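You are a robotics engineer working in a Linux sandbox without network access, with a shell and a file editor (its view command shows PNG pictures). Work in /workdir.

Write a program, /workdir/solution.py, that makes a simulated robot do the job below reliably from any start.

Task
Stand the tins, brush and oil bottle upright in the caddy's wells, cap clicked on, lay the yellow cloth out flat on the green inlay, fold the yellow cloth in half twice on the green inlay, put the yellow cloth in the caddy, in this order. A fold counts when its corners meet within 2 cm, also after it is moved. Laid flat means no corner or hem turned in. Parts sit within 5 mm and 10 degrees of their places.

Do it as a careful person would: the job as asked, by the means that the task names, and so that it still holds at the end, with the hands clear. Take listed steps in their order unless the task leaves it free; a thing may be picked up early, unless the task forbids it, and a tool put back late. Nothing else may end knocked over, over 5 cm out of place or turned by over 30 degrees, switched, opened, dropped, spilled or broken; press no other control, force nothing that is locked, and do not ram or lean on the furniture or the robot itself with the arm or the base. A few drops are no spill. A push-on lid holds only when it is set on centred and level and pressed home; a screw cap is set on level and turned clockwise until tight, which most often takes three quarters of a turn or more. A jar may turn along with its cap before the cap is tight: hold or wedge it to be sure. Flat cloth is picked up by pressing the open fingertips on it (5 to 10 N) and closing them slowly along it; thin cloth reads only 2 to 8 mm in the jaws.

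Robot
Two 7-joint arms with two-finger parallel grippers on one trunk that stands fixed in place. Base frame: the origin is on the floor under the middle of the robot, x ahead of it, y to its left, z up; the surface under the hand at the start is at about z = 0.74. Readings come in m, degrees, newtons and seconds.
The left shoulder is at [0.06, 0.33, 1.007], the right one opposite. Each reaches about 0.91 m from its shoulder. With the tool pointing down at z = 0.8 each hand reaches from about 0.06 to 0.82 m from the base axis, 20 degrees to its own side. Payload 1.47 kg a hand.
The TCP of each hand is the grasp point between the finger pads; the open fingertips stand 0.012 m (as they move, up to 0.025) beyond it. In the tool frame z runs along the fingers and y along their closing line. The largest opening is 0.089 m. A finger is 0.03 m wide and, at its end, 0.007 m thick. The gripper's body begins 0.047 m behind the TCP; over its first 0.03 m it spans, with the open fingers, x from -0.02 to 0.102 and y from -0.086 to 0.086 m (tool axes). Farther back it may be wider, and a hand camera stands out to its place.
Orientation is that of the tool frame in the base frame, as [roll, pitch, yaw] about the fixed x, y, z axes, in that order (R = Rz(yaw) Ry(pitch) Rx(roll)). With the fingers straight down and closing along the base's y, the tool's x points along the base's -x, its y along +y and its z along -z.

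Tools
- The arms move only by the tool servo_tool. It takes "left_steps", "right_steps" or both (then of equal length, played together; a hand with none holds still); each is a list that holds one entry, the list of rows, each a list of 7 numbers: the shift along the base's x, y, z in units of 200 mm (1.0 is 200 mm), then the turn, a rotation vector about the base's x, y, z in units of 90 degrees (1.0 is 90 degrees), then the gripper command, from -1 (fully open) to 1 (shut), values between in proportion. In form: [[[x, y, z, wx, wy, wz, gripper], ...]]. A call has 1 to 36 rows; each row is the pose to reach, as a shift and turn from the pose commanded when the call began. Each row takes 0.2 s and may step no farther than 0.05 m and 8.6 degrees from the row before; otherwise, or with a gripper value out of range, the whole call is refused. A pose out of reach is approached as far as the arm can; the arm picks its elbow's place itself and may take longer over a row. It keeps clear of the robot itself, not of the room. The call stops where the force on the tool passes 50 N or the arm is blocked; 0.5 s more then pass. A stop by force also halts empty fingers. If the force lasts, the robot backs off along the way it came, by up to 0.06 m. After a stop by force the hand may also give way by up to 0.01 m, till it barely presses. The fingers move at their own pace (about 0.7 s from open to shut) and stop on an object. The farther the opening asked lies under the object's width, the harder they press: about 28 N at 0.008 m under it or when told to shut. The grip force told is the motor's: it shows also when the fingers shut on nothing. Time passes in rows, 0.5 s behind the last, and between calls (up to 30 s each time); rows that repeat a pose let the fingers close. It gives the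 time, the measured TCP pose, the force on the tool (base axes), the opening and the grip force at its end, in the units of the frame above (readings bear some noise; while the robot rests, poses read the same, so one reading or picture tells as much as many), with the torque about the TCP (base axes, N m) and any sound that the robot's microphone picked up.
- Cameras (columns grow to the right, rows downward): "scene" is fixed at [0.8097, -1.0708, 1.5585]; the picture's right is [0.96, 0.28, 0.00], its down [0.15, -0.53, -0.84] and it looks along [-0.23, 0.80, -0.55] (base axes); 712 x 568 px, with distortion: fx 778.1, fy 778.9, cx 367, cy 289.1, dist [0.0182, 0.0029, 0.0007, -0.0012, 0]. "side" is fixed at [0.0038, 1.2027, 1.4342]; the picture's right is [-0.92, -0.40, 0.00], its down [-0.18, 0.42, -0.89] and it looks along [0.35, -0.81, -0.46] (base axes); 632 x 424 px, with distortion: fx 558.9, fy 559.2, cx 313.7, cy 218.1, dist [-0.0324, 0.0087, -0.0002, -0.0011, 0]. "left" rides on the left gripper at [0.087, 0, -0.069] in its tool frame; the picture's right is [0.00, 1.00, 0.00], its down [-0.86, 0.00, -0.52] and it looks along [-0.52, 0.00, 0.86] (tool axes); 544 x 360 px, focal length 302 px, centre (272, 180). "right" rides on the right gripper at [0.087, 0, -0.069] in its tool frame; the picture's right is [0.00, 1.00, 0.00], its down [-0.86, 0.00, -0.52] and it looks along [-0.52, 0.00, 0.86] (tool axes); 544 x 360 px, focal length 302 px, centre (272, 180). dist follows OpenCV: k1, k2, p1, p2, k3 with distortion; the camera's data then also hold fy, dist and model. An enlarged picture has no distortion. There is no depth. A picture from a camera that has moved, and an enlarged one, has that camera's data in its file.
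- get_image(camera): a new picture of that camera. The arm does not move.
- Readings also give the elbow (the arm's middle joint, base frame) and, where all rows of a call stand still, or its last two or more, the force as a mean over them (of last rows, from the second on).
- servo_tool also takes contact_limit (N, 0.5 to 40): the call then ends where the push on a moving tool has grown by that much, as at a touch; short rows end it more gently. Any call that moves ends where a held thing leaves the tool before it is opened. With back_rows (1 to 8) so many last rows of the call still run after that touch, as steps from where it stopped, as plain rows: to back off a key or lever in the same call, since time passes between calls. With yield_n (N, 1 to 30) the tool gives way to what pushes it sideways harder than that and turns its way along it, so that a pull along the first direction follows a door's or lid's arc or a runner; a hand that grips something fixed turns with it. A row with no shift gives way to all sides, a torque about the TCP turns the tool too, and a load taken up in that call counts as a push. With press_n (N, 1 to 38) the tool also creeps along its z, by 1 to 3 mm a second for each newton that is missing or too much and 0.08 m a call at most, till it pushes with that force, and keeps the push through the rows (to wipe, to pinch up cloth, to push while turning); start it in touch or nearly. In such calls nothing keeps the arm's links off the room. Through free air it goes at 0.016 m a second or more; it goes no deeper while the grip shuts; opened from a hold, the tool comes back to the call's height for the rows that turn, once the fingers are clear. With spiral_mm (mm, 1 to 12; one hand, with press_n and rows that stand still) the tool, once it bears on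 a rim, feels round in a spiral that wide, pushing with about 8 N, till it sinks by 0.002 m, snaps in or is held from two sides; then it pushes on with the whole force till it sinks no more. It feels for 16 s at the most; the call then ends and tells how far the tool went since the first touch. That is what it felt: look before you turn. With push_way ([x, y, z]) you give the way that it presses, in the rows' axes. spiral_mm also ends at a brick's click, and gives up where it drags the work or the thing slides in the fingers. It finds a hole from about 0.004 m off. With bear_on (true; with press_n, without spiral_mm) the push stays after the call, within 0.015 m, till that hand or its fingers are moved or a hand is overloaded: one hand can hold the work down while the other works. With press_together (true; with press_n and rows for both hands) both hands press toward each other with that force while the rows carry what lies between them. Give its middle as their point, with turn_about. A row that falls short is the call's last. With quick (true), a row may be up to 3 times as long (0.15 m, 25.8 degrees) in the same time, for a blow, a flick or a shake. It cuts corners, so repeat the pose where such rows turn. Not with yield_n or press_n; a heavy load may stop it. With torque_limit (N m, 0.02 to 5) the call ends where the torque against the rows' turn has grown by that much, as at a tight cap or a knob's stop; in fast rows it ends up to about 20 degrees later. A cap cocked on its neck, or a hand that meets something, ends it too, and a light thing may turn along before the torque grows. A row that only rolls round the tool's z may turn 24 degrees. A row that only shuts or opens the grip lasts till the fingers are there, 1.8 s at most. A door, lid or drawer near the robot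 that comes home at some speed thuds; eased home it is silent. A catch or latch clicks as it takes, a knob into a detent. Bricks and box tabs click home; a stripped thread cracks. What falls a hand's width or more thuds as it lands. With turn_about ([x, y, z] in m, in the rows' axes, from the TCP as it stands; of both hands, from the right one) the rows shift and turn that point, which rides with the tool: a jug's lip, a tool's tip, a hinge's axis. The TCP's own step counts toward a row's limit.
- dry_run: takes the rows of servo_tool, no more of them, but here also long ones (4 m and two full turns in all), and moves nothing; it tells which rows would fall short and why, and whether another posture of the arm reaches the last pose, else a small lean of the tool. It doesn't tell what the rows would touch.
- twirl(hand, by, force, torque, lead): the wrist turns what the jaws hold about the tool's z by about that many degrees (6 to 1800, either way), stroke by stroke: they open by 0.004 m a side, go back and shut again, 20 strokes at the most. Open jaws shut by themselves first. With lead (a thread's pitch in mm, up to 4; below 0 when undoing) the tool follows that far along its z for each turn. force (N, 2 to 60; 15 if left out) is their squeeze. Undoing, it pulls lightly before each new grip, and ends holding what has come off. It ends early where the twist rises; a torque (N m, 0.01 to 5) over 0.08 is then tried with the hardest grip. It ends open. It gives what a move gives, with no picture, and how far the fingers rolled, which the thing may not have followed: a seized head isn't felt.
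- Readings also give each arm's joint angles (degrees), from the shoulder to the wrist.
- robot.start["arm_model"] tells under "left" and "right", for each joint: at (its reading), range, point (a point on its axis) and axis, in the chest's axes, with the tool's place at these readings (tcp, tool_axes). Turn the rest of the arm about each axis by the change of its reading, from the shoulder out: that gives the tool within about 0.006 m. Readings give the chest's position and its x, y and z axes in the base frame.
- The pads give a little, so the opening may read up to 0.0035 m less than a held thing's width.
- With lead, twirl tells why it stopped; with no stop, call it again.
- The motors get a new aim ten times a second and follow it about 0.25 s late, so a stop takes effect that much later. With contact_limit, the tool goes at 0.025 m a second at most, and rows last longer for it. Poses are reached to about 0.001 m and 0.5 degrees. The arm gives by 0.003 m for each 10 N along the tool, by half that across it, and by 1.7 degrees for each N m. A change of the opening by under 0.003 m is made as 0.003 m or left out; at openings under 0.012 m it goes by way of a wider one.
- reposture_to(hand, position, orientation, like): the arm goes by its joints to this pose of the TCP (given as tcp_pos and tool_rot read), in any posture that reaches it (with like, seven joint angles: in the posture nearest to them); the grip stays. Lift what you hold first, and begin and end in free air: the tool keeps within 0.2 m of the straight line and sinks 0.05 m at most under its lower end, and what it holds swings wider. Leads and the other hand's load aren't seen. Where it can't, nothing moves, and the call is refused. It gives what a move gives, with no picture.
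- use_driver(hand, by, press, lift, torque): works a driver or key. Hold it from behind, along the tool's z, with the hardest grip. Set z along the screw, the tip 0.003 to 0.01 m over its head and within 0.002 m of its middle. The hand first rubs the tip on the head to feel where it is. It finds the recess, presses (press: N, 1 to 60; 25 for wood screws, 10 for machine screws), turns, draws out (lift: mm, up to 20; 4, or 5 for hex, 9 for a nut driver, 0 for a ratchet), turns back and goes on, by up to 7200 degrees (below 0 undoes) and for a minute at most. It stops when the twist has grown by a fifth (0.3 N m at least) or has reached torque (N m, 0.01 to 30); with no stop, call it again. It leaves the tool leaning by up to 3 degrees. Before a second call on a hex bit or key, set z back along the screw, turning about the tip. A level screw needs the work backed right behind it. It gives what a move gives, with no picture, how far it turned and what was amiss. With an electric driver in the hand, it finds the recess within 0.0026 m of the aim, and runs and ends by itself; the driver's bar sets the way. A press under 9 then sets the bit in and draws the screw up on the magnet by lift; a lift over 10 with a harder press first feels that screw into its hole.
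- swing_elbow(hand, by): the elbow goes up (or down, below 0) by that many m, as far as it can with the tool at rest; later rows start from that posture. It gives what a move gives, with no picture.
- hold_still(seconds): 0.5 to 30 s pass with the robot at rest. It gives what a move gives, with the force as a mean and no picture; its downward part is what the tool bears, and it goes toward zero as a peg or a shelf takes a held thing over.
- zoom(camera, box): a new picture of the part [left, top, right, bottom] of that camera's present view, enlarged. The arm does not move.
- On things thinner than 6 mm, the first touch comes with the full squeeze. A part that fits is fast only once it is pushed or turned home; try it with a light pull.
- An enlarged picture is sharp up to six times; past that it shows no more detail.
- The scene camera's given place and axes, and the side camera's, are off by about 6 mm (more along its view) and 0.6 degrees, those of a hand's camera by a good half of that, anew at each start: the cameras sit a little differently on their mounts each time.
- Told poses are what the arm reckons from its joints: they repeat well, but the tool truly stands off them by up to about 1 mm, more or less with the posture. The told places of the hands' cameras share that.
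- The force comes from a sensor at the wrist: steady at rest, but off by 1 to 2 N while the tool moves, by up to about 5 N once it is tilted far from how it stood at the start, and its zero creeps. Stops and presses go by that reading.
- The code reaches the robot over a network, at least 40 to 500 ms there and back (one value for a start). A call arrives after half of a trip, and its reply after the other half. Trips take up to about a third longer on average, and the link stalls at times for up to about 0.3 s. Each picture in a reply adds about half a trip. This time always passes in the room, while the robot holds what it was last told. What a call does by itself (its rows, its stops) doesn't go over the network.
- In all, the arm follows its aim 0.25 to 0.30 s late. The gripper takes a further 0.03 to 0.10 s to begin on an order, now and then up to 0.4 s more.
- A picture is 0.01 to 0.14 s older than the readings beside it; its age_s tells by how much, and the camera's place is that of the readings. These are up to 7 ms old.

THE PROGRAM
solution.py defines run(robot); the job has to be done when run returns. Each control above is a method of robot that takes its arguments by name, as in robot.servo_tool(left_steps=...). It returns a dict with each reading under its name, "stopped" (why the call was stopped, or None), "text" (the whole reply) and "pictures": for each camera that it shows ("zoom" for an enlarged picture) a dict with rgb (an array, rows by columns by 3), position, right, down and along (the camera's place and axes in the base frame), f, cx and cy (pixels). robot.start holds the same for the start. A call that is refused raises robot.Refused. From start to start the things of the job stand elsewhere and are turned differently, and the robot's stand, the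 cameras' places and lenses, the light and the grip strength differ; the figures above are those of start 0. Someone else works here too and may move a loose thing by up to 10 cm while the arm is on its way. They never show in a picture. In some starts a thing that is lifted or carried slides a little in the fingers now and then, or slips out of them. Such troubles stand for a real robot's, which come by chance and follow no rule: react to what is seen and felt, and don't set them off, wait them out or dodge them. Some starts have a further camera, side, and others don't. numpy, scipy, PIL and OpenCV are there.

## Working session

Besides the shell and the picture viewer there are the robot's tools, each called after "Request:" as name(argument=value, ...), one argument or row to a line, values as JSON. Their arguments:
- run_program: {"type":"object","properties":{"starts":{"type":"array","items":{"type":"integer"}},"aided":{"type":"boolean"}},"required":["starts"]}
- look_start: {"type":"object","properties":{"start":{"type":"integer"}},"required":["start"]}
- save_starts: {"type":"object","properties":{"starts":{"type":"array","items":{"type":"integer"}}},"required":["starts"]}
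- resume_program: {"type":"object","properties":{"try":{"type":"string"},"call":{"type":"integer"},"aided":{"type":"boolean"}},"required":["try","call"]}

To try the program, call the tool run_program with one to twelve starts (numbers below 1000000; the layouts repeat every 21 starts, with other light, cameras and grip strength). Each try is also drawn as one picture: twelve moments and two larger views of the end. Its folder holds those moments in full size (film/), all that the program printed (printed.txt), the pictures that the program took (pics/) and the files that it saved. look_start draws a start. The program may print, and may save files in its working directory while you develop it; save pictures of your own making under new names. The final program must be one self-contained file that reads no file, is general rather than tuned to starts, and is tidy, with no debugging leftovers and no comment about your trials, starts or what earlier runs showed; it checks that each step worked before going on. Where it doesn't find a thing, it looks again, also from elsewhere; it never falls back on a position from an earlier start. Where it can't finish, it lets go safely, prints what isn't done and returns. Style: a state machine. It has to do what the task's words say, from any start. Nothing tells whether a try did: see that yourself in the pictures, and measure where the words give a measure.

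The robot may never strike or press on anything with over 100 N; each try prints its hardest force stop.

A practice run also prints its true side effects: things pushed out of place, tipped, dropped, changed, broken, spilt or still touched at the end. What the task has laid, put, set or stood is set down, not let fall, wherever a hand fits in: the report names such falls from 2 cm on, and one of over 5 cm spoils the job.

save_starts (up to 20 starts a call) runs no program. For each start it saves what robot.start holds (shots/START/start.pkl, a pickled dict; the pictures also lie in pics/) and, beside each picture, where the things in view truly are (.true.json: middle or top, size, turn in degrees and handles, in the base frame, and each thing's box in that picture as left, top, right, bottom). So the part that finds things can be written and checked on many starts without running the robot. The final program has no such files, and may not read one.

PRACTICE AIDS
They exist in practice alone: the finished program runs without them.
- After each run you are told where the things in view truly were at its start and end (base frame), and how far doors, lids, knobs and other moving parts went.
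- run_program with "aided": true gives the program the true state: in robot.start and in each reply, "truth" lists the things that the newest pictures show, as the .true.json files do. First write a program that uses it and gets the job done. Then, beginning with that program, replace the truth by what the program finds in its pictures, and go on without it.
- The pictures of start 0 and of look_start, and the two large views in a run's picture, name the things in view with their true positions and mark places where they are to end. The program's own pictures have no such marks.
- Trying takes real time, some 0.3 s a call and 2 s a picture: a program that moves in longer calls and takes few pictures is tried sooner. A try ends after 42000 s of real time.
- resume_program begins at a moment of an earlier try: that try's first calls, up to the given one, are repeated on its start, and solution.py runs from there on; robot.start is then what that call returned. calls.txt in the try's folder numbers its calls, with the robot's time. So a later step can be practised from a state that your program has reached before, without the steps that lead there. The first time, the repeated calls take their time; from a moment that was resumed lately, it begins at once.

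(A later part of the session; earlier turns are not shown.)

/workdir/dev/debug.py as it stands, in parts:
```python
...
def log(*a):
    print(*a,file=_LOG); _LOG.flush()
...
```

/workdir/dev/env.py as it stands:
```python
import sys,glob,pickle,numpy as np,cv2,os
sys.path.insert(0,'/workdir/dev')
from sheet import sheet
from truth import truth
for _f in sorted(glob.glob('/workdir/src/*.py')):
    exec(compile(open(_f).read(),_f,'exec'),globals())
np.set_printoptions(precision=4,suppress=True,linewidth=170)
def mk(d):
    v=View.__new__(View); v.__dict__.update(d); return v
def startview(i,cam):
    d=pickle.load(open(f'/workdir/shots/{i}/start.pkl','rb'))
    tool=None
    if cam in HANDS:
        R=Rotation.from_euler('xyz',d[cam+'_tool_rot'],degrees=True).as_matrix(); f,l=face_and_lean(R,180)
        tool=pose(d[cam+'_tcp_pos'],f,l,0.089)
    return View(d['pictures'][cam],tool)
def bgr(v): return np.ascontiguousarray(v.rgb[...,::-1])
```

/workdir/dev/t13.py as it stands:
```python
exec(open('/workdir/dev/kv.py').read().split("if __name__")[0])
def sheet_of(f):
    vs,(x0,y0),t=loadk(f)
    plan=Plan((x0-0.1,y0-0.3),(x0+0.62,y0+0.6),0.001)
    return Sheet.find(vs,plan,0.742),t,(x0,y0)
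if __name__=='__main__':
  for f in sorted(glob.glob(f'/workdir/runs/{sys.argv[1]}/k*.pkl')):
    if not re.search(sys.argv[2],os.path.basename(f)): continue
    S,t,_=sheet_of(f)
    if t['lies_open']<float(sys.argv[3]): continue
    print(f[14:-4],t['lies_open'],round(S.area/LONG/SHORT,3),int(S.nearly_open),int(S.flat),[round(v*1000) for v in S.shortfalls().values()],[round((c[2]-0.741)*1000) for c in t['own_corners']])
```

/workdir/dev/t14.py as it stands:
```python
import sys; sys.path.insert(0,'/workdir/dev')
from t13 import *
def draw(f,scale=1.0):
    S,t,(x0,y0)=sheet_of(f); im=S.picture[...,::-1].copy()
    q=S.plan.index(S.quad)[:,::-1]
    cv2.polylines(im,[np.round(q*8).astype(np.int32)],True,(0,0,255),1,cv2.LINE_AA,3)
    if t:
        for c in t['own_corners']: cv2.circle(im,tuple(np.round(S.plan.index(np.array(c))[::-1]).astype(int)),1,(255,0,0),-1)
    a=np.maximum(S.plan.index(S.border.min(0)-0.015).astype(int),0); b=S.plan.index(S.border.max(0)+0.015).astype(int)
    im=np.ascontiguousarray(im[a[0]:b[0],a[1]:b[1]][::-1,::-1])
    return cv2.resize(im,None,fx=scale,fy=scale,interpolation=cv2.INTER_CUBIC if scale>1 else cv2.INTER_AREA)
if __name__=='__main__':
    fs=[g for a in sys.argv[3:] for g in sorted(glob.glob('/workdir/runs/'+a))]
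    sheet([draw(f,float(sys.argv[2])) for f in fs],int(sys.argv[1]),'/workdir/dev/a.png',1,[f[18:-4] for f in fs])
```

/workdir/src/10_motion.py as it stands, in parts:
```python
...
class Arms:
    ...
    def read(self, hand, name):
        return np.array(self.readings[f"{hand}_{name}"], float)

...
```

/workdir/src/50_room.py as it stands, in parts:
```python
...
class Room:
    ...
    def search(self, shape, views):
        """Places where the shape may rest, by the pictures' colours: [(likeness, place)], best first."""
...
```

View /workdir/dev/a.png

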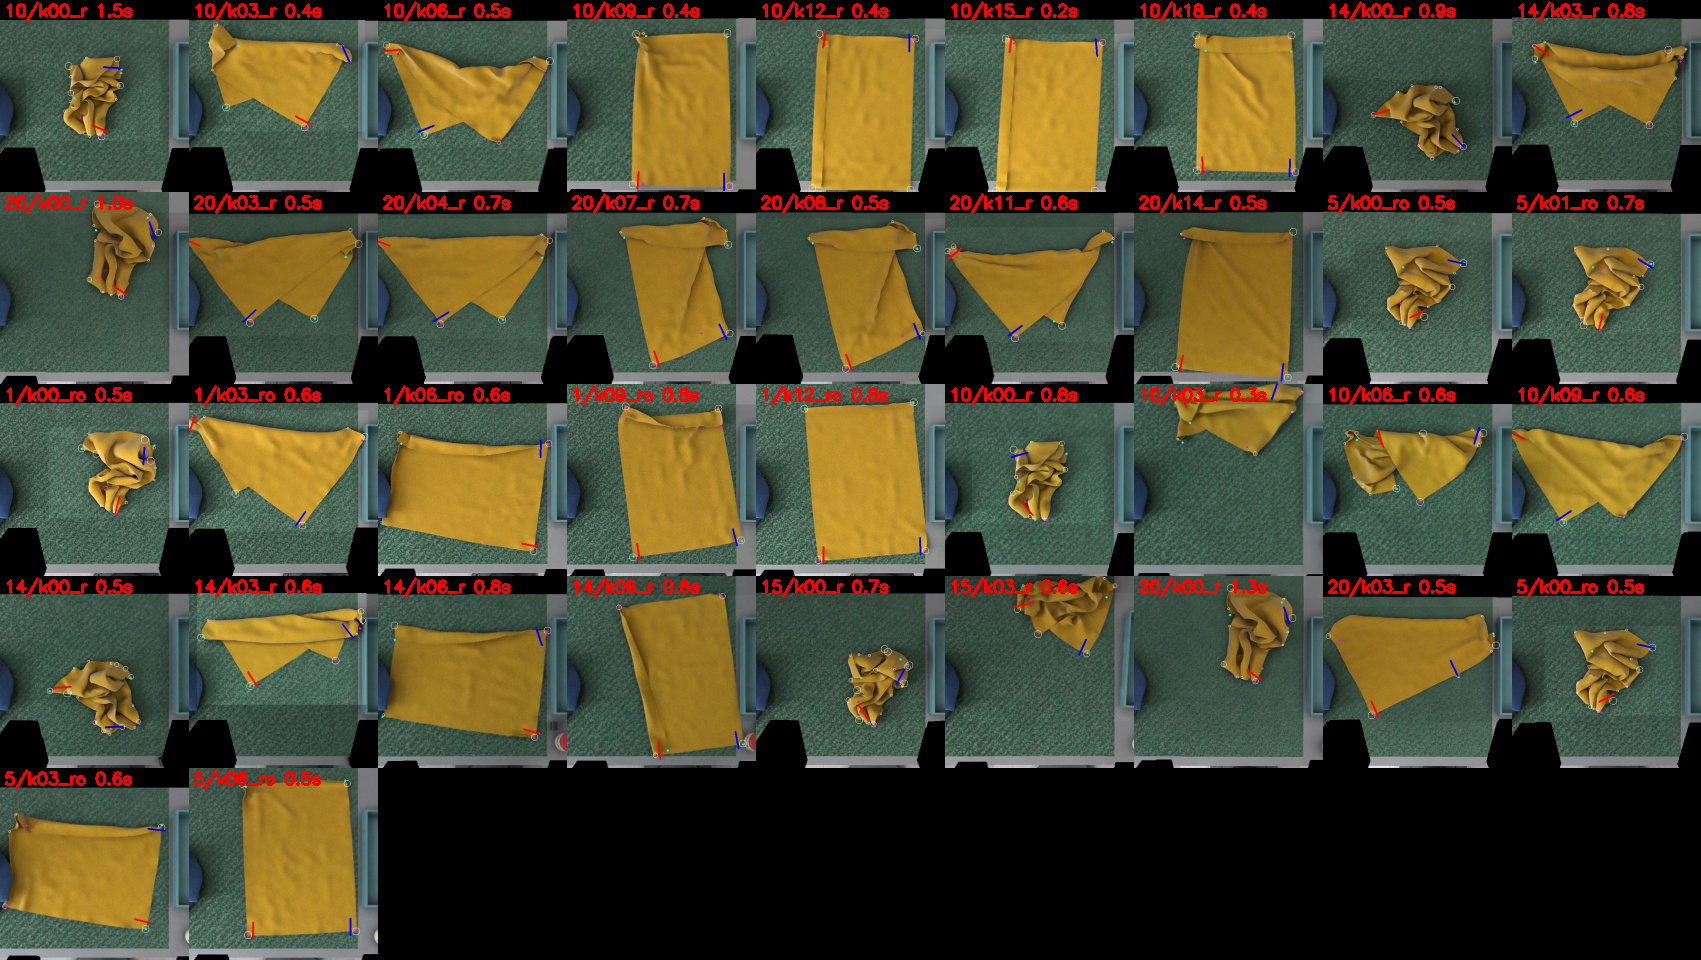

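Request:
run_program(
  starts=[2,15,3,9,12,19],
  aided=true,
)

```text
start 2: the program ran to its end; ended at 723 s after 369 calls; force stops 0; side effects: none; picture: runs/028_start2/film.png
truly, at the start (base frame, m): polish tin middle [0.512, -0.211, 0.762], turned -117.0 degrees; wax tin middle [0.519, -0.338, 0.762], turned 34.0 degrees; oil bottle middle [0.472, -0.4, 0.782], turned -4.0 degrees; dusting brush middle [0.526, -0.093, 0.748], turned -3.0 degrees; black bottle cap middle [0.539, -0.406, 0.749], turned -21.0 degrees; yellow cloth middle [0.761, 0.034, 0.759], its own corners [[0.702, 0.039, 0.741], [0.666, -0.016, 0.762], [0.866, -0.01, 0.742], [0.744, 0.146, 0.744]], 21% lying open; green inlay top [0.738, 0.227, 0.74], turned -90.0 degrees; caddy top [0.698, -0.238, 0.745], turned -90.0 degrees; caddy middle [0.698, -0.27, 0.753], turned -90.0 degrees; blue t-shirt middle [0.645, 0.382, 0.762], its own corners (two of the hem, then the upper outer ends) [[0.594, 0.359, 0.743], [0.649, 0.388, 0.742], [0.677, 0.32, 0.741], [0.601, 0.497, 0.741]], the middle of its top edge [0.69, 0.417, 0.742], 22% lying open
truly, at the end (base frame, m): polish tin middle [0.512, -0.211, 0.762], turned -117.0 degrees; wax tin middle [0.519, -0.338, 0.762], turned 34.0 degrees; oil bottle middle [0.472, -0.4, 0.782], turned -4.0 degrees; dusting brush middle [0.506, -0.15, 0.748], turned 41.0 degrees; black bottle cap middle [0.539, -0.406, 0.749], turned -21.0 degrees; yellow cloth middle [0.581, 0.058, 0.742], its own corners [[0.469, -0.091, 0.741], [0.471, 0.208, 0.741], [0.498, 0.206, 0.746], [0.497, -0.088, 0.743]], 53% lying open; green inlay top [0.738, 0.227, 0.74], turned -90.0 degrees; caddy top [0.71, -0.235, 0.745], turned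 -93.0 degrees; blue t-shirt middle [0.639, 0.379, 0.761], its own corners (two of the hem, then the upper outer ends) [[0.588, 0.36, 0.742], [0.647, 0.386, 0.742], [0.671, 0.315, 0.741], [0.601, 0.497, 0.741]], the middle of its top edge [0.689, 0.413, 0.743], 22% lying open; caddy middle [0.708, -0.267, 0.753], turned -93.0 degrees
Setback: the right hand did not arrive (stopped in row 4 (right hand): the held thing left the tool; the commanded pose is now the measured one)
Setback: the right hand did not arrive (out of reach)
time up
done False rounds 8 2459

start 15: the program ran to its end; ended at 800 s after 981 calls; force stops 0; side effects: none; picture: runs/028_start15/film.png
truly, at the start (base frame, m): polish tin middle [0.492, -0.148, 0.762], turned 144.0 degrees; wax tin middle [0.476, -0.256, 0.762], turned 124.0 degrees; oil bottle middle [0.539, -0.287, 0.782], turned -90.0 degrees; dusting brush middle [0.614, -0.024, 0.748], turned -13.0 degrees; black bottle cap middle [0.487, -0.362, 0.749], turned -146.0 degrees; yellow cloth middle [0.659, 0.06, 0.761], its own corners [[0.604, 0.106, 0.741], [0.542, 0.06, 0.757], [0.719, -0.008, 0.741], [0.669, 0.098, 0.773]], 19% lying open; green inlay top [0.738, 0.277, 0.74], turned -90.0 degrees; caddy top [0.698, -0.188, 0.745], turned -90.0 degrees; caddy middle [0.698, -0.22, 0.753], turned -90.0 degrees
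truly, at the end (base frame, m): polish tin middle [0.492, -0.148, 0.762], turned 144.0 degrees; wax tin middle [0.476, -0.256, 0.762], turned 124.0 degrees; oil bottle middle [0.539, -0.287, 0.782], turned -90.0 degrees; dusting brush middle [0.691, -0.385, 0.748], turned -80.0 degrees; black bottle cap middle [0.487, -0.362, 0.749], turned -146.0 degrees; yellow cloth middle [0.682, 0.149, 0.743], its own corners [[0.782, -0.077, 0.753], [0.518, -0.033, 0.749], [0.576, 0.359, 0.756], [0.772, 0.323, 0.761]], 84% lying open; green inlay top [0.738, 0.277, 0.74], turned -90.0 degrees; caddy top [0.698, -0.188, 0.745], turned -90.0 degrees; blue t-shirt middle [0.644, 0.432, 0.762], its own corners (two of the hem, then the upper outer ends) [[0.593, 0.409, 0.743], [0.649, 0.438, 0.742], [0.677, 0.37, 0.741], [0.601, 0.547, 0.741]], the middle of its top edge [0.69, 0.467, 0.742], 22% lying open; caddy middle [0.698, -0.22, 0.753], turned -90.0 degrees
Setback: the left hand did not arrive (out of reach)
Setback: the left hand did not arrive (out of reach)
Setback: the left hand did not arrive (fell short)
Setback: the left hand did not arrive (fell short)
time up
done False rounds 7 2529

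start 3: the program ran to its end; ended at 745 s after 377 calls; force stops 0; side effects: none; picture: runs/028_start3/film.png
truly, at the start (base frame, m): polish tin middle [0.477, -0.29, 0.762], turned -89.0 degrees; wax tin middle [0.443, -0.466, 0.762], turned 124.0 degrees; oil bottle middle [0.481, -0.375, 0.782], turned -159.0 degrees; dusting brush middle [0.534, -0.073, 0.748], turned 31.0 degrees; black bottle cap middle [0.414, -0.381, 0.749], turned 166.0 degrees; yellow cloth middle [0.641, 0.004, 0.762], its own corners [[0.575, 0.069, 0.741], [0.52, -0.007, 0.753], [0.699, -0.084, 0.741], [0.67, 0.06, 0.751]], 22% lying open; green inlay top [0.688, 0.177, 0.74], turned -90.0 degrees; caddy top [0.648, -0.288, 0.745], turned -90.0 degrees; caddy middle [0.648, -0.32, 0.753], turned -90.0 degrees
truly, at the end (base frame, m): polish tin middle [0.477, -0.29, 0.762], turned -89.0 degrees; wax tin middle [0.443, -0.466, 0.762], turned 124.0 degrees; oil bottle middle [0.481, -0.375, 0.782], turned -159.0 degrees; dusting brush middle [0.641, -0.486, 0.748], turned 85.0 degrees; black bottle cap middle [0.414, -0.381, 0.749], turned 166.0 degrees; yellow cloth middle [0.642, -0.046, 0.744], its own corners [[0.542, 0.017, 0.75], [0.546, 0.022, 0.746], [0.535, 0.01, 0.741], [0.541, 0.016, 0.751]], 26% lying open; green inlay top [0.688, 0.177, 0.74], turned -90.0 degrees; caddy top [0.648, -0.288, 0.745], turned -90.0 degrees; caddy middle [0.648, -0.321, 0.753], turned -90.0 degrees; blue t-shirt middle [0.595, 0.332, 0.762], its own corners (two of the hem, then the upper outer ends) [[0.544, 0.309, 0.743], [0.599, 0.338, 0.742], [0.627, 0.27, 0.741], [0.551, 0.447, 0.741]], the middle of its top edge [0.64, 0.367, 0.742], 22% lying open
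time up
done False rounds 7 2403

start 9: the program ran to its end; ended at 647 s after 292 calls; force stops 0; side effects: none; picture: runs/028_start9/film.png
truly, at the start (base frame, m): polish tin middle [0.358, -0.185, 0.762], turned -168.0 degrees; wax tin middle [0.33, -0.364, 0.762], turned 113.0 degrees; oil bottle middle [0.333, -0.301, 0.782], turned 73.0 degrees; dusting brush middle [0.463, -0.07, 0.748], turned 13.0 degrees; black bottle cap middle [0.326, -0.44, 0.749], turned 136.0 degrees; yellow cloth middle [0.486, 0.041, 0.757], its own corners [[0.405, 0.061, 0.741], [0.372, 0.008, 0.762], [0.581, -0.027, 0.741], [0.606, 0.154, 0.742]], 31% lying open; green inlay top [0.588, 0.227, 0.74], turned -90.0 degrees; caddy top [0.548, -0.238, 0.745], turned -90.0 degrees; caddy middle [0.548, -0.27, 0.753], turned -90.0 degrees
truly, at the end (base frame, m): polish tin middle [0.358, -0.185, 0.762], turned -168.0 degrees; wax tin middle [0.33, -0.364, 0.762], turned 113.0 degrees; oil bottle middle [0.333, -0.301, 0.782], turned 73.0 degrees; dusting brush middle [0.545, -0.433, 0.748], turned -85.0 degrees; black bottle cap middle [0.326, -0.44, 0.749], turned 136.0 degrees; yellow cloth middle [0.528, 0.094, 0.745], its own corners [[0.646, -0.075, 0.741], [0.637, 0.204, 0.769], [0.654, 0.19, 0.748], [0.381, 0.162, 0.741]], 53% lying open; green inlay top [0.588, 0.227, 0.74], turned -90.0 degrees; caddy top [0.548, -0.238, 0.745], turned -90.0 degrees; blue t-shirt middle [0.495, 0.382, 0.762], its own corners (two of the hem, then the upper outer ends) [[0.444, 0.359, 0.743], [0.499, 0.388, 0.742], [0.527, 0.32, 0.741], [0.451, 0.497, 0.741]], the middle of its top edge [0.54, 0.417, 0.742], 22% lying open; caddy middle [0.548, -0.27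, 0.753], turned -90.0 degrees
time up
done False rounds 11 2545

start 12: the program ran to its end; ended at 739 s after 351 calls; force stops 1, the hardest at 65 N; side effects: polishing cloth is still touched; picture: runs/028_start12/film.png
truly, at the start (base frame, m): polish tin middle [0.385, -0.22, 0.762], turned 150.0 degrees; wax tin middle [0.411, -0.302, 0.762], turned 77.0 degrees; oil bottle middle [0.401, -0.422, 0.782], turned -117.0 degrees; dusting brush middle [0.476, -0.115, 0.748], turned -3.0 degrees; black bottle cap middle [0.35, -0.312, 0.749], turned 123.0 degrees; yellow cloth middle [0.622, -0.017, 0.757], its own corners [[0.582, 0.045, 0.741], [0.517, 0.008, 0.762], [0.657, -0.16, 0.742], [0.693, 0.071, 0.755]], 26% lying open; green inlay top [0.638, 0.177, 0.74], turned -90.0 degrees; caddy top [0.598, -0.288, 0.745], turned -90.0 degrees; caddy middle [0.598, -0.32, 0.753], turned -90.0 degrees
truly, at the end (base frame, m): polish tin middle [0.385, -0.22, 0.762], turned 150.0 degrees; wax tin middle [0.411, -0.302, 0.762], turned 77.0 degrees; oil bottle middle [0.401, -0.422, 0.782], turned -117.0 degrees; dusting brush middle [0.595, -0.486, 0.748], turned -14.0 degrees; black bottle cap middle [0.35, -0.312, 0.749], turned 123.0 degrees; yellow cloth middle [0.615, 0.042, 0.755], its own corners [[0.637, -0.05, 0.753], [0.592, 0.046, 0.757], [0.603, 0.009, 0.745], [0.631, -0.035, 0.755]], 18% lying open; green inlay top [0.638, 0.177, 0.74], turned -90.0 degrees; caddy top [0.598, -0.288, 0.745], turned -90.0 degrees; blue t-shirt middle [0.545, 0.332, 0.762], its own corners (two of the hem, then the upper outer ends) [[0.494, 0.309, 0.743], [0.549, 0.338, 0.742], [0.577, 0.27, 0.741], [0.501, 0.447, 0.741]], the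 middle of its top edge [0.59, 0.367, 0.742], 22% lying open; caddy middle [0.598, -0.32, 0.753], turned -90.0 degrees; folded blue t-shirt middle [0.528, 0.648, 0.771], turned -89.0 degrees
Setback: the left hand did not arrive (out of reach)
Setback: the cloth has slipped out
time up
done False rounds 8 2631

start 19: the program ran to its end; ended at 686 s after 333 calls; force stops 0; side effects: polishing cloth is still touched; picture: runs/028_start19/film.png
truly, at the start (base frame, m): polish tin middle [0.464, -0.136, 0.762], turned 93.0 degrees; wax tin middle [0.46, -0.286, 0.762], turned -29.0 degrees; oil bottle middle [0.473, -0.216, 0.782], turned 96.0 degrees; dusting brush middle [0.461, -0.002, 0.748], turned -1.0 degrees; black bottle cap middle [0.403, -0.15, 0.749], turned -163.0 degrees; yellow cloth middle [0.662, 0.104, 0.763], its own corners [[0.605, 0.138, 0.741], [0.547, 0.096, 0.749], [0.746, 0.033, 0.743], [0.708, 0.202, 0.744]], 19% lying open; green inlay top [0.688, 0.327, 0.74], turned -90.0 degrees; caddy top [0.648, -0.138, 0.745], turned -90.0 degrees; caddy middle [0.648, -0.17, 0.753], turned -90.0 degrees
truly, at the end (base frame, m): polish tin middle [0.464, -0.136, 0.762], turned 93.0 degrees; wax tin middle [0.46, -0.286, 0.762], turned -29.0 degrees; oil bottle middle [0.473, -0.216, 0.782], turned 96.0 degrees; dusting brush middle [0.646, -0.337, 0.748], turned 0.0 degrees; black bottle cap middle [0.403, -0.15, 0.749], turned -163.0 degrees; yellow cloth middle [0.689, 0.128, 0.754], its own corners [[0.877, 0.242, 0.744], [0.847, -0.044, 0.755], [0.495, 0.024, 0.742], [0.513, 0.301, 0.747]], 82% lying open; green inlay top [0.688, 0.327, 0.74], turned -90.0 degrees; caddy top [0.649, -0.139, 0.745],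 turned -90.0 degrees; caddy middle [0.649, -0.171, 0.753], turned -90.0 degrees; blue t-shirt middle [0.594, 0.482, 0.762], its own corners (two of the hem, then the upper outer ends) [[0.542, 0.459, 0.743], [0.599, 0.488, 0.742], [0.627, 0.42, 0.741], [0.551, 0.597, 0.741]], the middle of its top edge [0.64, 0.517, 0.742], 22% lying open
time up
done False rounds 8 2429
```

```bash
cd /workdir && cat > dev/ls.py <<'E'
import sys,re,glob
for d in sorted(glob.glob('/workdir/runs/'+sys.argv[1])):
    print('##',d[14:]); st=''
    for l in open(d+'/log.txt'):
        l=l.rstrip()
        if l.startswith('====='):
            if 'look_at' not in l: st+=' '+l.split()[1][:6]+'@'+l.split()[-1]
        elif 'TAUT' in l: st+=' T'+l.split()[1][:5]
        elif 'PINCH' in l: st+=' w'+str([round(float(x)*1000,1) for x in re.search(r'\[(.*?)\]',l).group(1).split(',')]).replace(' ','')
        elif 'SWEEP' in l: st+=re.search(r'\(.*?\)',l).group(0).replace(' ','')
        elif 'TROUBLE' in l: st+=' !'+l[8:50]
        elif 'SHEET' in l:
            m=re.search(r'(k\d+) area (\S+) L (\[.*?\]) W (\[.*?\]) short (.*?) over (\[.*?\])(?: \| open (\S+) c (.*) pairs (.*))?',l)
            z=[c[2] for c in eval(m.group(8))] if m.group(8) else ''
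            ex=(m.group(3)+m.group(4)+(' p'+m.group(9) if m.group(9) and float(m.group(2))<0.6 else '')) if (m.group(5) or 'fold' in st or 'stow' in st) else ''
            print((st+' > '+m.group(1)+' '+m.group(2)+' '+ex+(' z'+str(z)+' o'+str(max(eval(m.group(6)))) if m.group(5) else '')).replace(', ',',')); st=''
    print(st)
E
python dev/ls.py '028*'; python dev/kv.py '028_start[23]' . 11 0.0034
```

```text
## 028_start12
 get_re@0 find_i@16 > k0 0.232 
 spread@27 w[9.5,2.4] T0.382 > k1 0.960 [284,297][405,402] z[0,12,8,0] o6
 sweep_@50(1,0.2) > k2 0.956 [283,297][402,401] z[0,12,6,0] o6
 sweep_@64 > k3 0.955 [282,298][403,400] z[0,12,6,0] o6
 sweep_@69(0.7,1) > k4 0.975 [290,288][410,410] z[0,11,6,0] o12
 settle@83 > k5 0.981 [292,291][409,412] z[0,5,1,0] o7
 spread@94 w[2.4,2.4] T0.391 > k6 1.001 [293,294][416,413] z[10,0,5,12] o9
 settle@117 > k7 1.003 [293,296][415,413] z[9,0,5,10] o4
 spread@128 w[2.4,2.4] T0.276 > k8 1.001 [412,411][299,294] z[2,0,5,9] o-10
 settle@149 > k9 1.003 [411,412][299,294] z[2,0,5,9] o-10
 fold_c@160 w[2.4,2.4] > k10 0.518 [208,210][301,300] p[16,7,297,292,302,287]
 fold_c@177 w[3.5,4.6] > k11 0.277 [208,228][146,167] p[13,12,14,28,26,20]
 spread@193 w[3.8,2.4] T0.177 > k12 0.518 
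 settle@213 > k13 0.518 
 spread@217 w[3.5,2.8] T0.174 > k14 0.537 
 spread@241 w[3.2,3.2] T0.274 > k15 0.565 
 spread@263 w[2.4,2.4] T0.272 > k16 1.009 [417,417][294,294] z[0,9,4,11] o-12
 settle@289 > k17 1.010 [417,418][294,294] z[0,9,3,9] o-11
 fold_c@300 w[2.4,2.4] > k18 0.511 [206,206][303,299] p[9,12,294,296,303,287]
 fold_c@317 w[3.8,12.3] !the left hand did not arrive (out of reach > k19 0.167 [200,193][89,74] p[8,11,35,22,27,30]
 spread@334 w[8.4,4.9] T0.225 !the cloth has slipped out
## 028_start15
 get_re@0 find_i@16 > k0 0.172 
 spread@27 w[6.5,4.8] T0.162 > k1 0.270 
 spread@47 w[2.4,2.4] T0.290 > k2 0.710 
 spread@71 w[3.2,2.4] T0.332 !the left hand did not arrive (out of reach > k3 0.859 [294,296][355,356] z[14,12,3,12] o-19
 sweep_@95 > k4 0.860 [294,296][355,356] z[14,12,3,12] o-19
 sweep_@180(0.7,1) !the left hand did not arrive (out of reach > k5 0.890 [287,290][374,407] z[14,12,3,0] o22
 sweep_@217(0.3,0) > k6 0.887 [279,286][384,411] z[14,12,4,0] o19
 sweep_@231(0,1) > k7 0.877 [296,269][353,412] z[15,12,32,0] o25
 spread@257 w[3.2,2.9] T0.350 > k8 0.906 [292,284][398,369] z[0,4,1,14] o0
 sweep_@280(0.7,0) > k9 0.886 [282,293][394,364] z[0,1,0,14] o8
 sweep_@324(0.7,1) !the left hand did not arrive (fell short) !the left hand did not arrive (fell short) > k10 0.862 [280,274][385,371] z[0,2,0,14] o6
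 sweep_@378(0.3,0) > k11 0.855 [277,284][367,379] z[0,1,1,14] o-3
 sweep_@392(0.3,1) > k12 0.887 [283,286][384,376] z[0,1,0,14] o22
 spread@412 w[1.9,2.4] T0.369 > k13 0.977 [295,293][408,406] z[15,10,14,0] o18
 sweep_@437 > k14 0.978 [295,293][408,406] z[15,10,14,0] o18
 spread@682 w[1.9,2.4] T0.392 > k15 0.899 [264,263][417,413] z[0,20,23,17] o11
 sweep_@705 > k16 0.897 [264,263][417,413] z[0,20,23,17] o11
 sweep_@906 > k17 0.898 [264,263][417,413] z[0,20,23,17] o12
 sweep_@929(0,1) > k18 0.836 [264,246][390,409] z[0,20,21,15] o-3
 sweep_@947(0.3,0) > k19 0.847 [251,260][396,412] z[0,20,20,15] o16
 spread@961 w[2.9,2.4] T0.376
## 028_start19
 get_re@0 find_i@16 > k0 0.174 
 spread@27 w[2.9,3.6] T0.300 > k1 0.688 
 spread@48 w[2.9,2.9] T0.307 > k2 0.700 
 spread@71 w[3.6,4.0] T0.311 > k3 0.718 
 spread@94 w[2.4,2.4] T0.384 > k4 0.982 [292,290][414,412] z[13,0,0,11] o13
 sweep_@117(0,1) > k5 0.932 [292,278][392,409] z[14,0,0,11] o16
 sweep_@131(1,0.8) > k6 0.941 [291,286][393,402] z[13,0,0,11] o27
 sweep_@147(0.3,0) > k7 0.936 [283,290][399,404] z[15,0,0,11] o9
 sweep_@161(1,1) > k8 0.895 [287,271][407,370] z[12,0,0,11] o15
 spread@175 w[2.4,2.4] T0.268 > k9 0.980 [413,408][295,288] z[0,8,14,14] o-37
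 settle@201 > k10 0.980 [413,408][295,288] z[0,8,14,14] o-38
 fold_c@208 w[2.4,2.4] > k11 0.513 [208,208][302,296] p[9,18,289,297,303,283]
 fold_c@225 w[4.0,4.3] > k12 0.269 [206,216][155,157] p[11,30,25,12,7,32]
 stow_c@243 spread@243 w[2.4,6.0] T0.177 > k13 0.380 [215,164][249,282] p[178,247,56,37,214,211]
 spread@265 w[2.4,1.9] T0.480 > k14 0.515 
 spread@288 w[3.2,2.4] T0.253 > k15 0.899 [417,375][298,256] z[15,14,0,7] o-33
 sweep_@317 > k16 0.899 [417,376][298,256] z[15,14,0,7] o-33
 sweep_@324(0.7,0)
## 028_start2
 get_re@0 !the right hand did not arrive (stopped in  find_i@16 > k0 0.196 
 spread@27 w[4.6,9.1] T0.356 > k1 0.564 
 spread@47 w[2.4,2.1] T0.392 > k2 0.998 [293,294][418,410] z[12,0,13,0] o5
 settle@72 > k3 0.998 [292,295][420,408] z[11,0,12,0] o5
 spread@83 w[2.4,2.4] T0.389 > k4 0.979 [291,294][407,409] z[0,0,0,14] o-1
 settle@106 > k5 0.987 [291,296][407,411] z[0,0,0,10] o-1
 spread@117 w[2.4,2.4] T0.393 > k6 0.995 [291,293][418,412] z[0,12,12,0] o4
 sweep_@140(0,0) > k7 0.924 [265,300][389,409] z[4,12,12,0] o4
 sweep_@154(1,0.2) > k8 0.889 [285,293][374,371] z[0,12,12,0] o11
 sweep_@168 > k9 0.889 [285,293][373,372] z[0,12,12,0] o11
 sweep_@173(0.7,1) > k10 0.890 [295,269][379,400] z[0,13,11,0] o8
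 spread@187 w[2.4,10.5] T0.387 > k11 0.977 [294,293][406,411] z[3,0,0,14] o14
 settle@211 > k12 0.978 [293,293][407,412] z[2,0,0,13] o11
 spread@222 w[2.4,2.4] T0.393 > k13 0.983 [288,290][414,413] z[7,12,13,0] o7
 sweep_@245(1,0.2) > k14 0.936 [282,292][404,399] z[7,12,13,0] o2
 sweep_@259 > k15 0.935 [282,292][403,398] z[7,12,13,0] o2
 sweep_@264(0.7,1) > k16 0.952 [285,284][412,408] z[5,12,13,0] o6
 sweep_@278(1,0.8) > k17 0.951 [290,288][407,400] z[6,12,13,0] o4
 spread@292 w[2.4,2.4] T0.264 !the right hand did not arrive (out of reac > k18 0.680 
 spread@319 w[2.4,2.4] T0.265 > k19 0.984 [407,407][297,293] z[13,14,1,0] o-17
 settle@345 > k20 0.987 [409,407][296,293] z[12,15,1,0] o-24
 fold_c@357 w[2.4,2.4]
## 028_start3
 get_re@0 find_i@17 > k0 0.186 
 spread@28 w[2.4,2.8] T0.417 > k1 0.609 
 spread@51 w[2.4,4.1] T0.269 > k2 0.599 
 spread@74 w[2.0,8.0] T0.356 > k3 0.659 
 spread@96 w[2.4,2.4] T0.273 > k4 0.760 [290,282][343,303] z[0,14,25,21] o-12
 sweep_@120(0.7,0) > k5 0.788 [274,282][346,347] z[0,14,23,20] o4
 sweep_@134(0.7,1) > k6 0.717 
 spread@150 w[2.4,3.2] T0.307 > k7 0.798 [284,287][337,342] z[13,0,0,0] o-34
 sweep_@174(0.7,0) > k8 0.771 [285,283][333,336] z[13,0,0,0] o4
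 sweep_@188(0.7,1) > k9 0.782 [285,275][337,347] z[14,0,0,0] o-16
 sweep_@202(0.3,0) > k10 0.796 [288,282][331,351] z[14,0,0,3] o1
 sweep_@216(0.3,1) > k11 0.710 
 spread@230 w[2.4,11.6] T0.316 > k12 0.861 [293,285][379,349] z[0,14,19,12] o-17
 sweep_@253(0.7,0) > k13 0.850 [277,283][372,378] z[0,14,28,4] o29
 sweep_@267(0.7,1) > k14 0.843 [286,273][358,377] z[0,14,5,8] o0
 sweep_@281(0.3,0) > k15 0.904 [282,276][399,394] z[0,14,5,11] o29
 sweep_@295(1,0.8) > k16 0.916 [287,282][394,392] z[0,14,0,7] o22
 spread@309 w[2.4,2.4] T0.251 > k17 0.982 [407,407][296,293] z[0,12,0,4] o-24
 settle@332 > k18 0.987 [406,409][297,292] z[0,10,0,4] o-24
 fold_c@345 w[2.4,2.4] > k19 0.507 [210,206][297,299] p[4,4,293,290,291,291]
 fold_c@363 w[4.3,5.2]
## 028_start9
 get_re@0 find_i@16 > k0 0.295 
 spread@27 w[2.4,5.7] T0.359 > k1 0.584 
 spread@47 w[8.4,2.4] T0.271 > k2 0.994 [413,413][292,294] z[0,0,12,0] o-29
 settle@75 > k3 0.997 [415,415][293,293] z[0,0,10,0] o-29
 fold_c@88 w[2.4,2.4] > k4 0.511 [207,208][301,298] p[13,9,293,290,302,281]
 fold_c@105 w[4.5,3.9] > k5 0.266 [208,212][159,149] p[3,24,13,18,18,10]
 stow_c@121 spread@121 w[3.6,5.7] T0.178 > k6 0.282 [170,151][223,212] p[21,21,33,39,51,22]
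 spread@141 w[3.6,0.0] > k7 0.273 
 spread@155 w[3.6,0.0] > k8 0.271 
 spread@169 w[3.3,4.5] T0.174 > k9 0.282 
 spread@189 w[3.6,1.5] T0.166 > k10 0.301 
 spread@209 w[2.1,2.7] T0.169 > k11 0.509 
 spread@231 w[2.4,2.4] T0.283 > k12 0.517 
 spread@252 w[2.4,2.1] T0.275 > k13 0.532 
 spread@274 w[2.7,2.4] T0.251
```

View /workdir/dev/a.png

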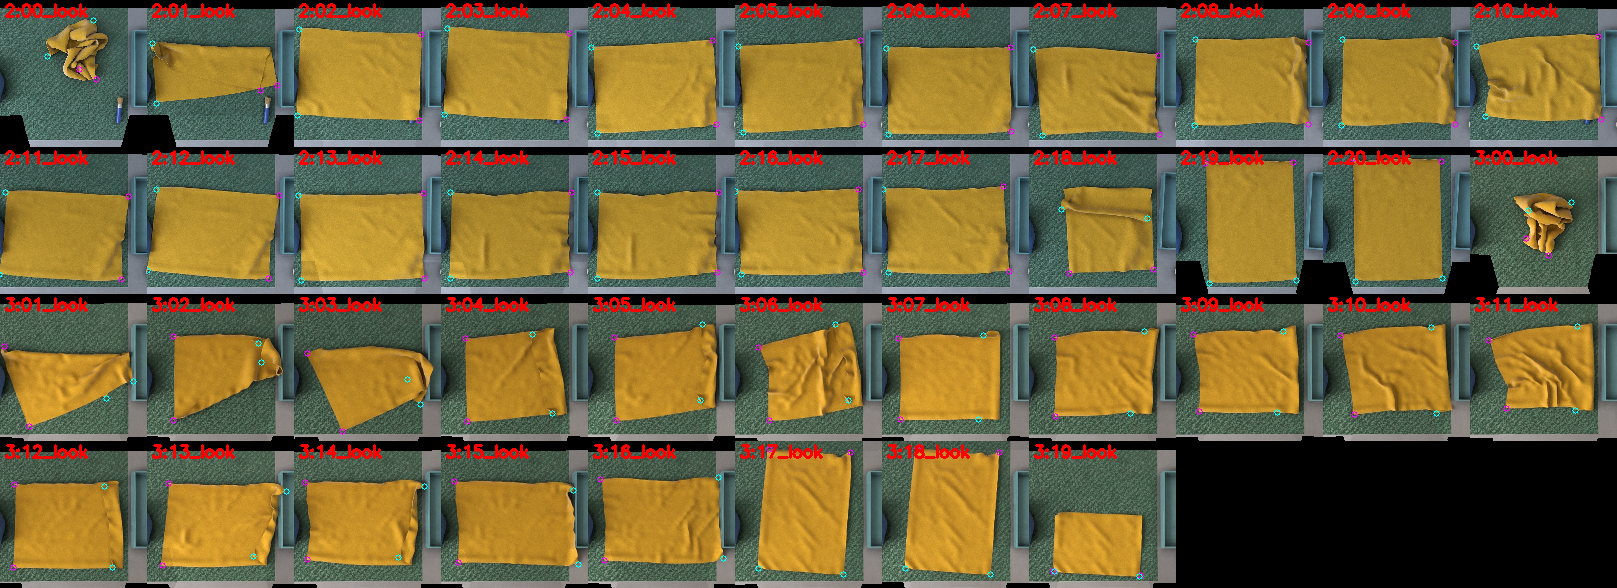

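```bash
cd /workdir && cat > dev/lf.py <<'E'
import sys,re,glob,numpy as np
for d in sorted(glob.glob('/workdir/runs/'+sys.argv[1])):
    L=open(d+'/log.txt').read().split('\n'); last=None; on=0
    for l in L:
        if 'SHEET' in l:
            c=re.search(r' c (.*) pairs',l); k=l.split()[1]
            if on: print('  after',k,c.group(1).replace(' ','')); on=0
            last=(k,c and c.group(1).replace(' ',''))
        if 'FOLD line' in l: print(d[18:],last[0],last[1],'line',l.split()[2]); on=1
        if 'pinched' in l: print('  '+l.strip().replace(' ',''))
E
python dev/lf.py '028*'; grep -n -B12 "TROUBLE" runs/028_start12/log.txt | grep -v dry_run | cut -c1-250 | sed -n 1,14p; python dev/t14.py 6 0.85 '028_start12/k09*' '028_start12/k1[01]*' '028_start19/k1[012]*' '028_start9/k0[345]*' '028_start12/k1[789]*'
```

```text
start12 k9 [[424,60,2],[427,351,0],[11,363,5],[13,69,9]] line 89.5
  pinched[[400,60,2],[403,352,0],[27,363,6],[27,71,9]]tips[[216,342,23],[214,81,24]]
  after k10 [[30,44,0],[27,341,3],[24,346,7],[31,54,12]]
start12 k10 [[30,44,0],[27,341,3],[24,346,7],[31,54,12]] line 0.5
  pinched[[28,87,0],[20,310,3],[17,313,6],[30,95,12]]tips[[207,204,27],[51,202,27]]
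  after k11 [[140,202,1],[126,199,3],[117,195,10],[143,189,0]]
start12 k17 [[14,43,0],[16,337,9],[428,344,3],[426,53,9]] line 90.0
  pinched[[31,42,2],[34,337,9],[406,344,3],[405,52,9]]tips[[219,325,26],[219,67,24]]
  after k18 [[26,44,0],[26,338,11],[31,347,5],[31,51,0]]
start12 k18 [[26,44,0],[26,338,11],[31,347,5],[31,51,0]] line -0.1
  pinched[[35,71,0],[29,304,11],[35,315,4],[39,78,0]]tips[[203,200,26],[51,201,28]]
  after k19 [[182,190,0],[180,222,13],[184,217,4],[188,196,0]]
start19 k10 [[37,51,0],[41,341,8],[438,349,14],[442,62,14]] line 89.6
  pinched[[53,51,0],[57,340,8],[416,349,14],[420,59,14]]tips[[245,327,24],[243,71,24]]
  after k11 [[25,48,0],[27,337,11],[30,351,0],[32,54,0]]
start19 k11 [[25,48,0],[27,337,11],[30,351,0],[32,54,0]] line -0.2
  pinched[[25,87,0],[23,283,9],[28,316,0],[30,91,0]]tips[[215,201,23],[52,200,30]]
  after k12 [[136,165,1],[126,146,14],[135,172,3],[146,168,3]]
start2 k20 [[425,41,12],[433,332,15],[24,329,1],[32,34,0]] line 91.7
  pinched[[413,41,12],[418,335,15],[53,331,1],[60,37,0]]tips[[226,314,22],[232,56,24]]
start3 k18 [[456,320,0],[434,43,10],[24,69,0],[47,359,4]] line 85.4
  pinched[[432,326,0],[410,42,12],[37,70,0],[62,358,3]]tips[[246,327,24],[225,71,27]]
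  after k19 [[35,355,2],[21,62,0],[18,64,1],[36,353,5]]
start3 k19 [[35,355,2],[21,62,0],[18,64,1],[36,353,5]] line -2.8
  pinched[[35,323,3],[20,102,0],[13,119,0],[36,320,6]]tips[[213,205,23],[50,211,28]]
start9 k3 [[43,369,0],[30,74,0],[433,46,10],[458,336,0]] line 87.2
  pinched[[59,368,0],[46,74,0],[414,50,10],[434,340,0]]tips[[243,337,25],[231,80,24]]
  after k4 [[26,346,14],[29,53,2],[30,44,0],[31,334,11]]
start9 k4 [[26,346,14],[29,53,2],[30,44,0],[31,334,11]] line 0.7
  pinched[[20,308,2],[33,86,1],[34,74,0],[26,308,1]]tips[[203,200,28],[50,199,26]]
  after k5 [[135,204,7],[140,194,0],[147,217,2],[137,202,5]]
445-#319 servo_tool t=664.2 real5  n15 L[0.5659, 0.0224, 0.7922][0, -12, 0] F[0.3, 0.0, -0.1] w0.0707 g0.0 n15 R[0.4056, 0.0215, 0.7898][0, 6, 0] F[0.5, 0.2, 0.7] w0.07 g0.0 | stops so far: 1, the hardest at 65 N
446-   FOLD line -0.1 [0.485  0.0219] 0.1543
447-#320 servo_tool t=665.3 real2  n2 L[0.5653, 0.0208, 0.7707][0, -12, 0] F[0.2, -0.4, 0.4] w0.0707 g0.2 n2 R[0.4063, 0.0226, 0.7691][0, 6, 0] F[0.2, 0.2, 0.9] w0.07 g0.1 | stops so far: 1, the hardest at 65 N
448-#321 servo_tool t=667.1 real7 {'press_n': 12, 'push_way': [0, 0, -1]} n2 L[0.5669, 0.0206, 0.7633][0, -12, 0] F[0.3, 0.2, 3.1] w0.0661 g0.1 n2 R[0.4065, 0.0224, 0.7626][0, 6, 0] F[0.8, 0.4, 3.4] w0.07 g1.3 | stops so far: 1, the hardest at 65 N
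449-#322 servo_tool t=672.9 real43 {'press_n': 12, 'push_way': [0, 0, -1]} n11 L[0.5681, 0.0188, 0.7683][0, -12, -1] F[1.3, -1.2, 11.0] w0.0046 g18.7 n11 R[0.4071, 0.0233, 0.7689][0, 6, 0] F[0.3, 0.1, 11.5] w0.0129 g22.4 | stops so far: 1, the hardes
450-#323 servo_tool t=674.2 real12 {'press_n': 3, 'push_way': [0, 0, -1]} n3 L[0.5663, 0.0199, 0.7684][0, -12, 0] F[0.5, -0.9, 5.0] w0.0038 g18.1 n3 R[0.4059, 0.0229, 0.7695][0, 6, 0] F[0.8, 1.1, 3.4] w0.0123 g22.2 | stops so far: 1, the hardest at 6
451-#324 servo_tool t=675.3 real8  n2 L[0.5651, 0.021, 0.7906][0, -12, 0] F[0.0, -0.2, 0.1] w0.0038 g17.5 n2 R[0.4055, 0.022, 0.7929][0, 6, 0] F[0.6, 0.5, 0.7] w0.0123 g21.6 | stops so far: 1, the hardest at 65 N
452-   PINCH 12 [0.0038, 0.0123] [[-0.074, -12.0, 0.015, 0.07], [-0.074, 6.0, -0.008, 0.07]]
453-#325 get_image t=None real2 {'camera': 'scene'}
454-    pinched [[35, 71, 0], [29, 304, 11], [35, 315, 4], [39, 78, 0]] tips [[203, 200, 26], [51, 201, 28]]
455-#326 servo_tool t=677.9 real15  n31 L[0.5362, 0.0514, 0.9087][13, -11, -3] F[0.3, -0.3, -0.3] w0.0038 g17.7 n31 R[0.385, 0.0157, 0.9095][11, 6, 1] F[0.5, 0.3, 0.7] w0.0123 g21.2 | right hand out of reach, approached as far as the arm can: row 8 (
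456:TROUBLE the left hand did not arrive (out of reach)
--
472-#338 servo_tool t=700.2 real5  n15 L[0.7369, 0.0647, 0.7958][15, 6, 1] F[0.6, -0.6, 0.7] w0.0455 g0.0 n15 R[0.5592, 0.0043, 0.7956][-2, 6, 0] F[0.5, 0.6, 1.2] w0.0455 g0.1 | stops so far: 1, the hardest at 65 N
```

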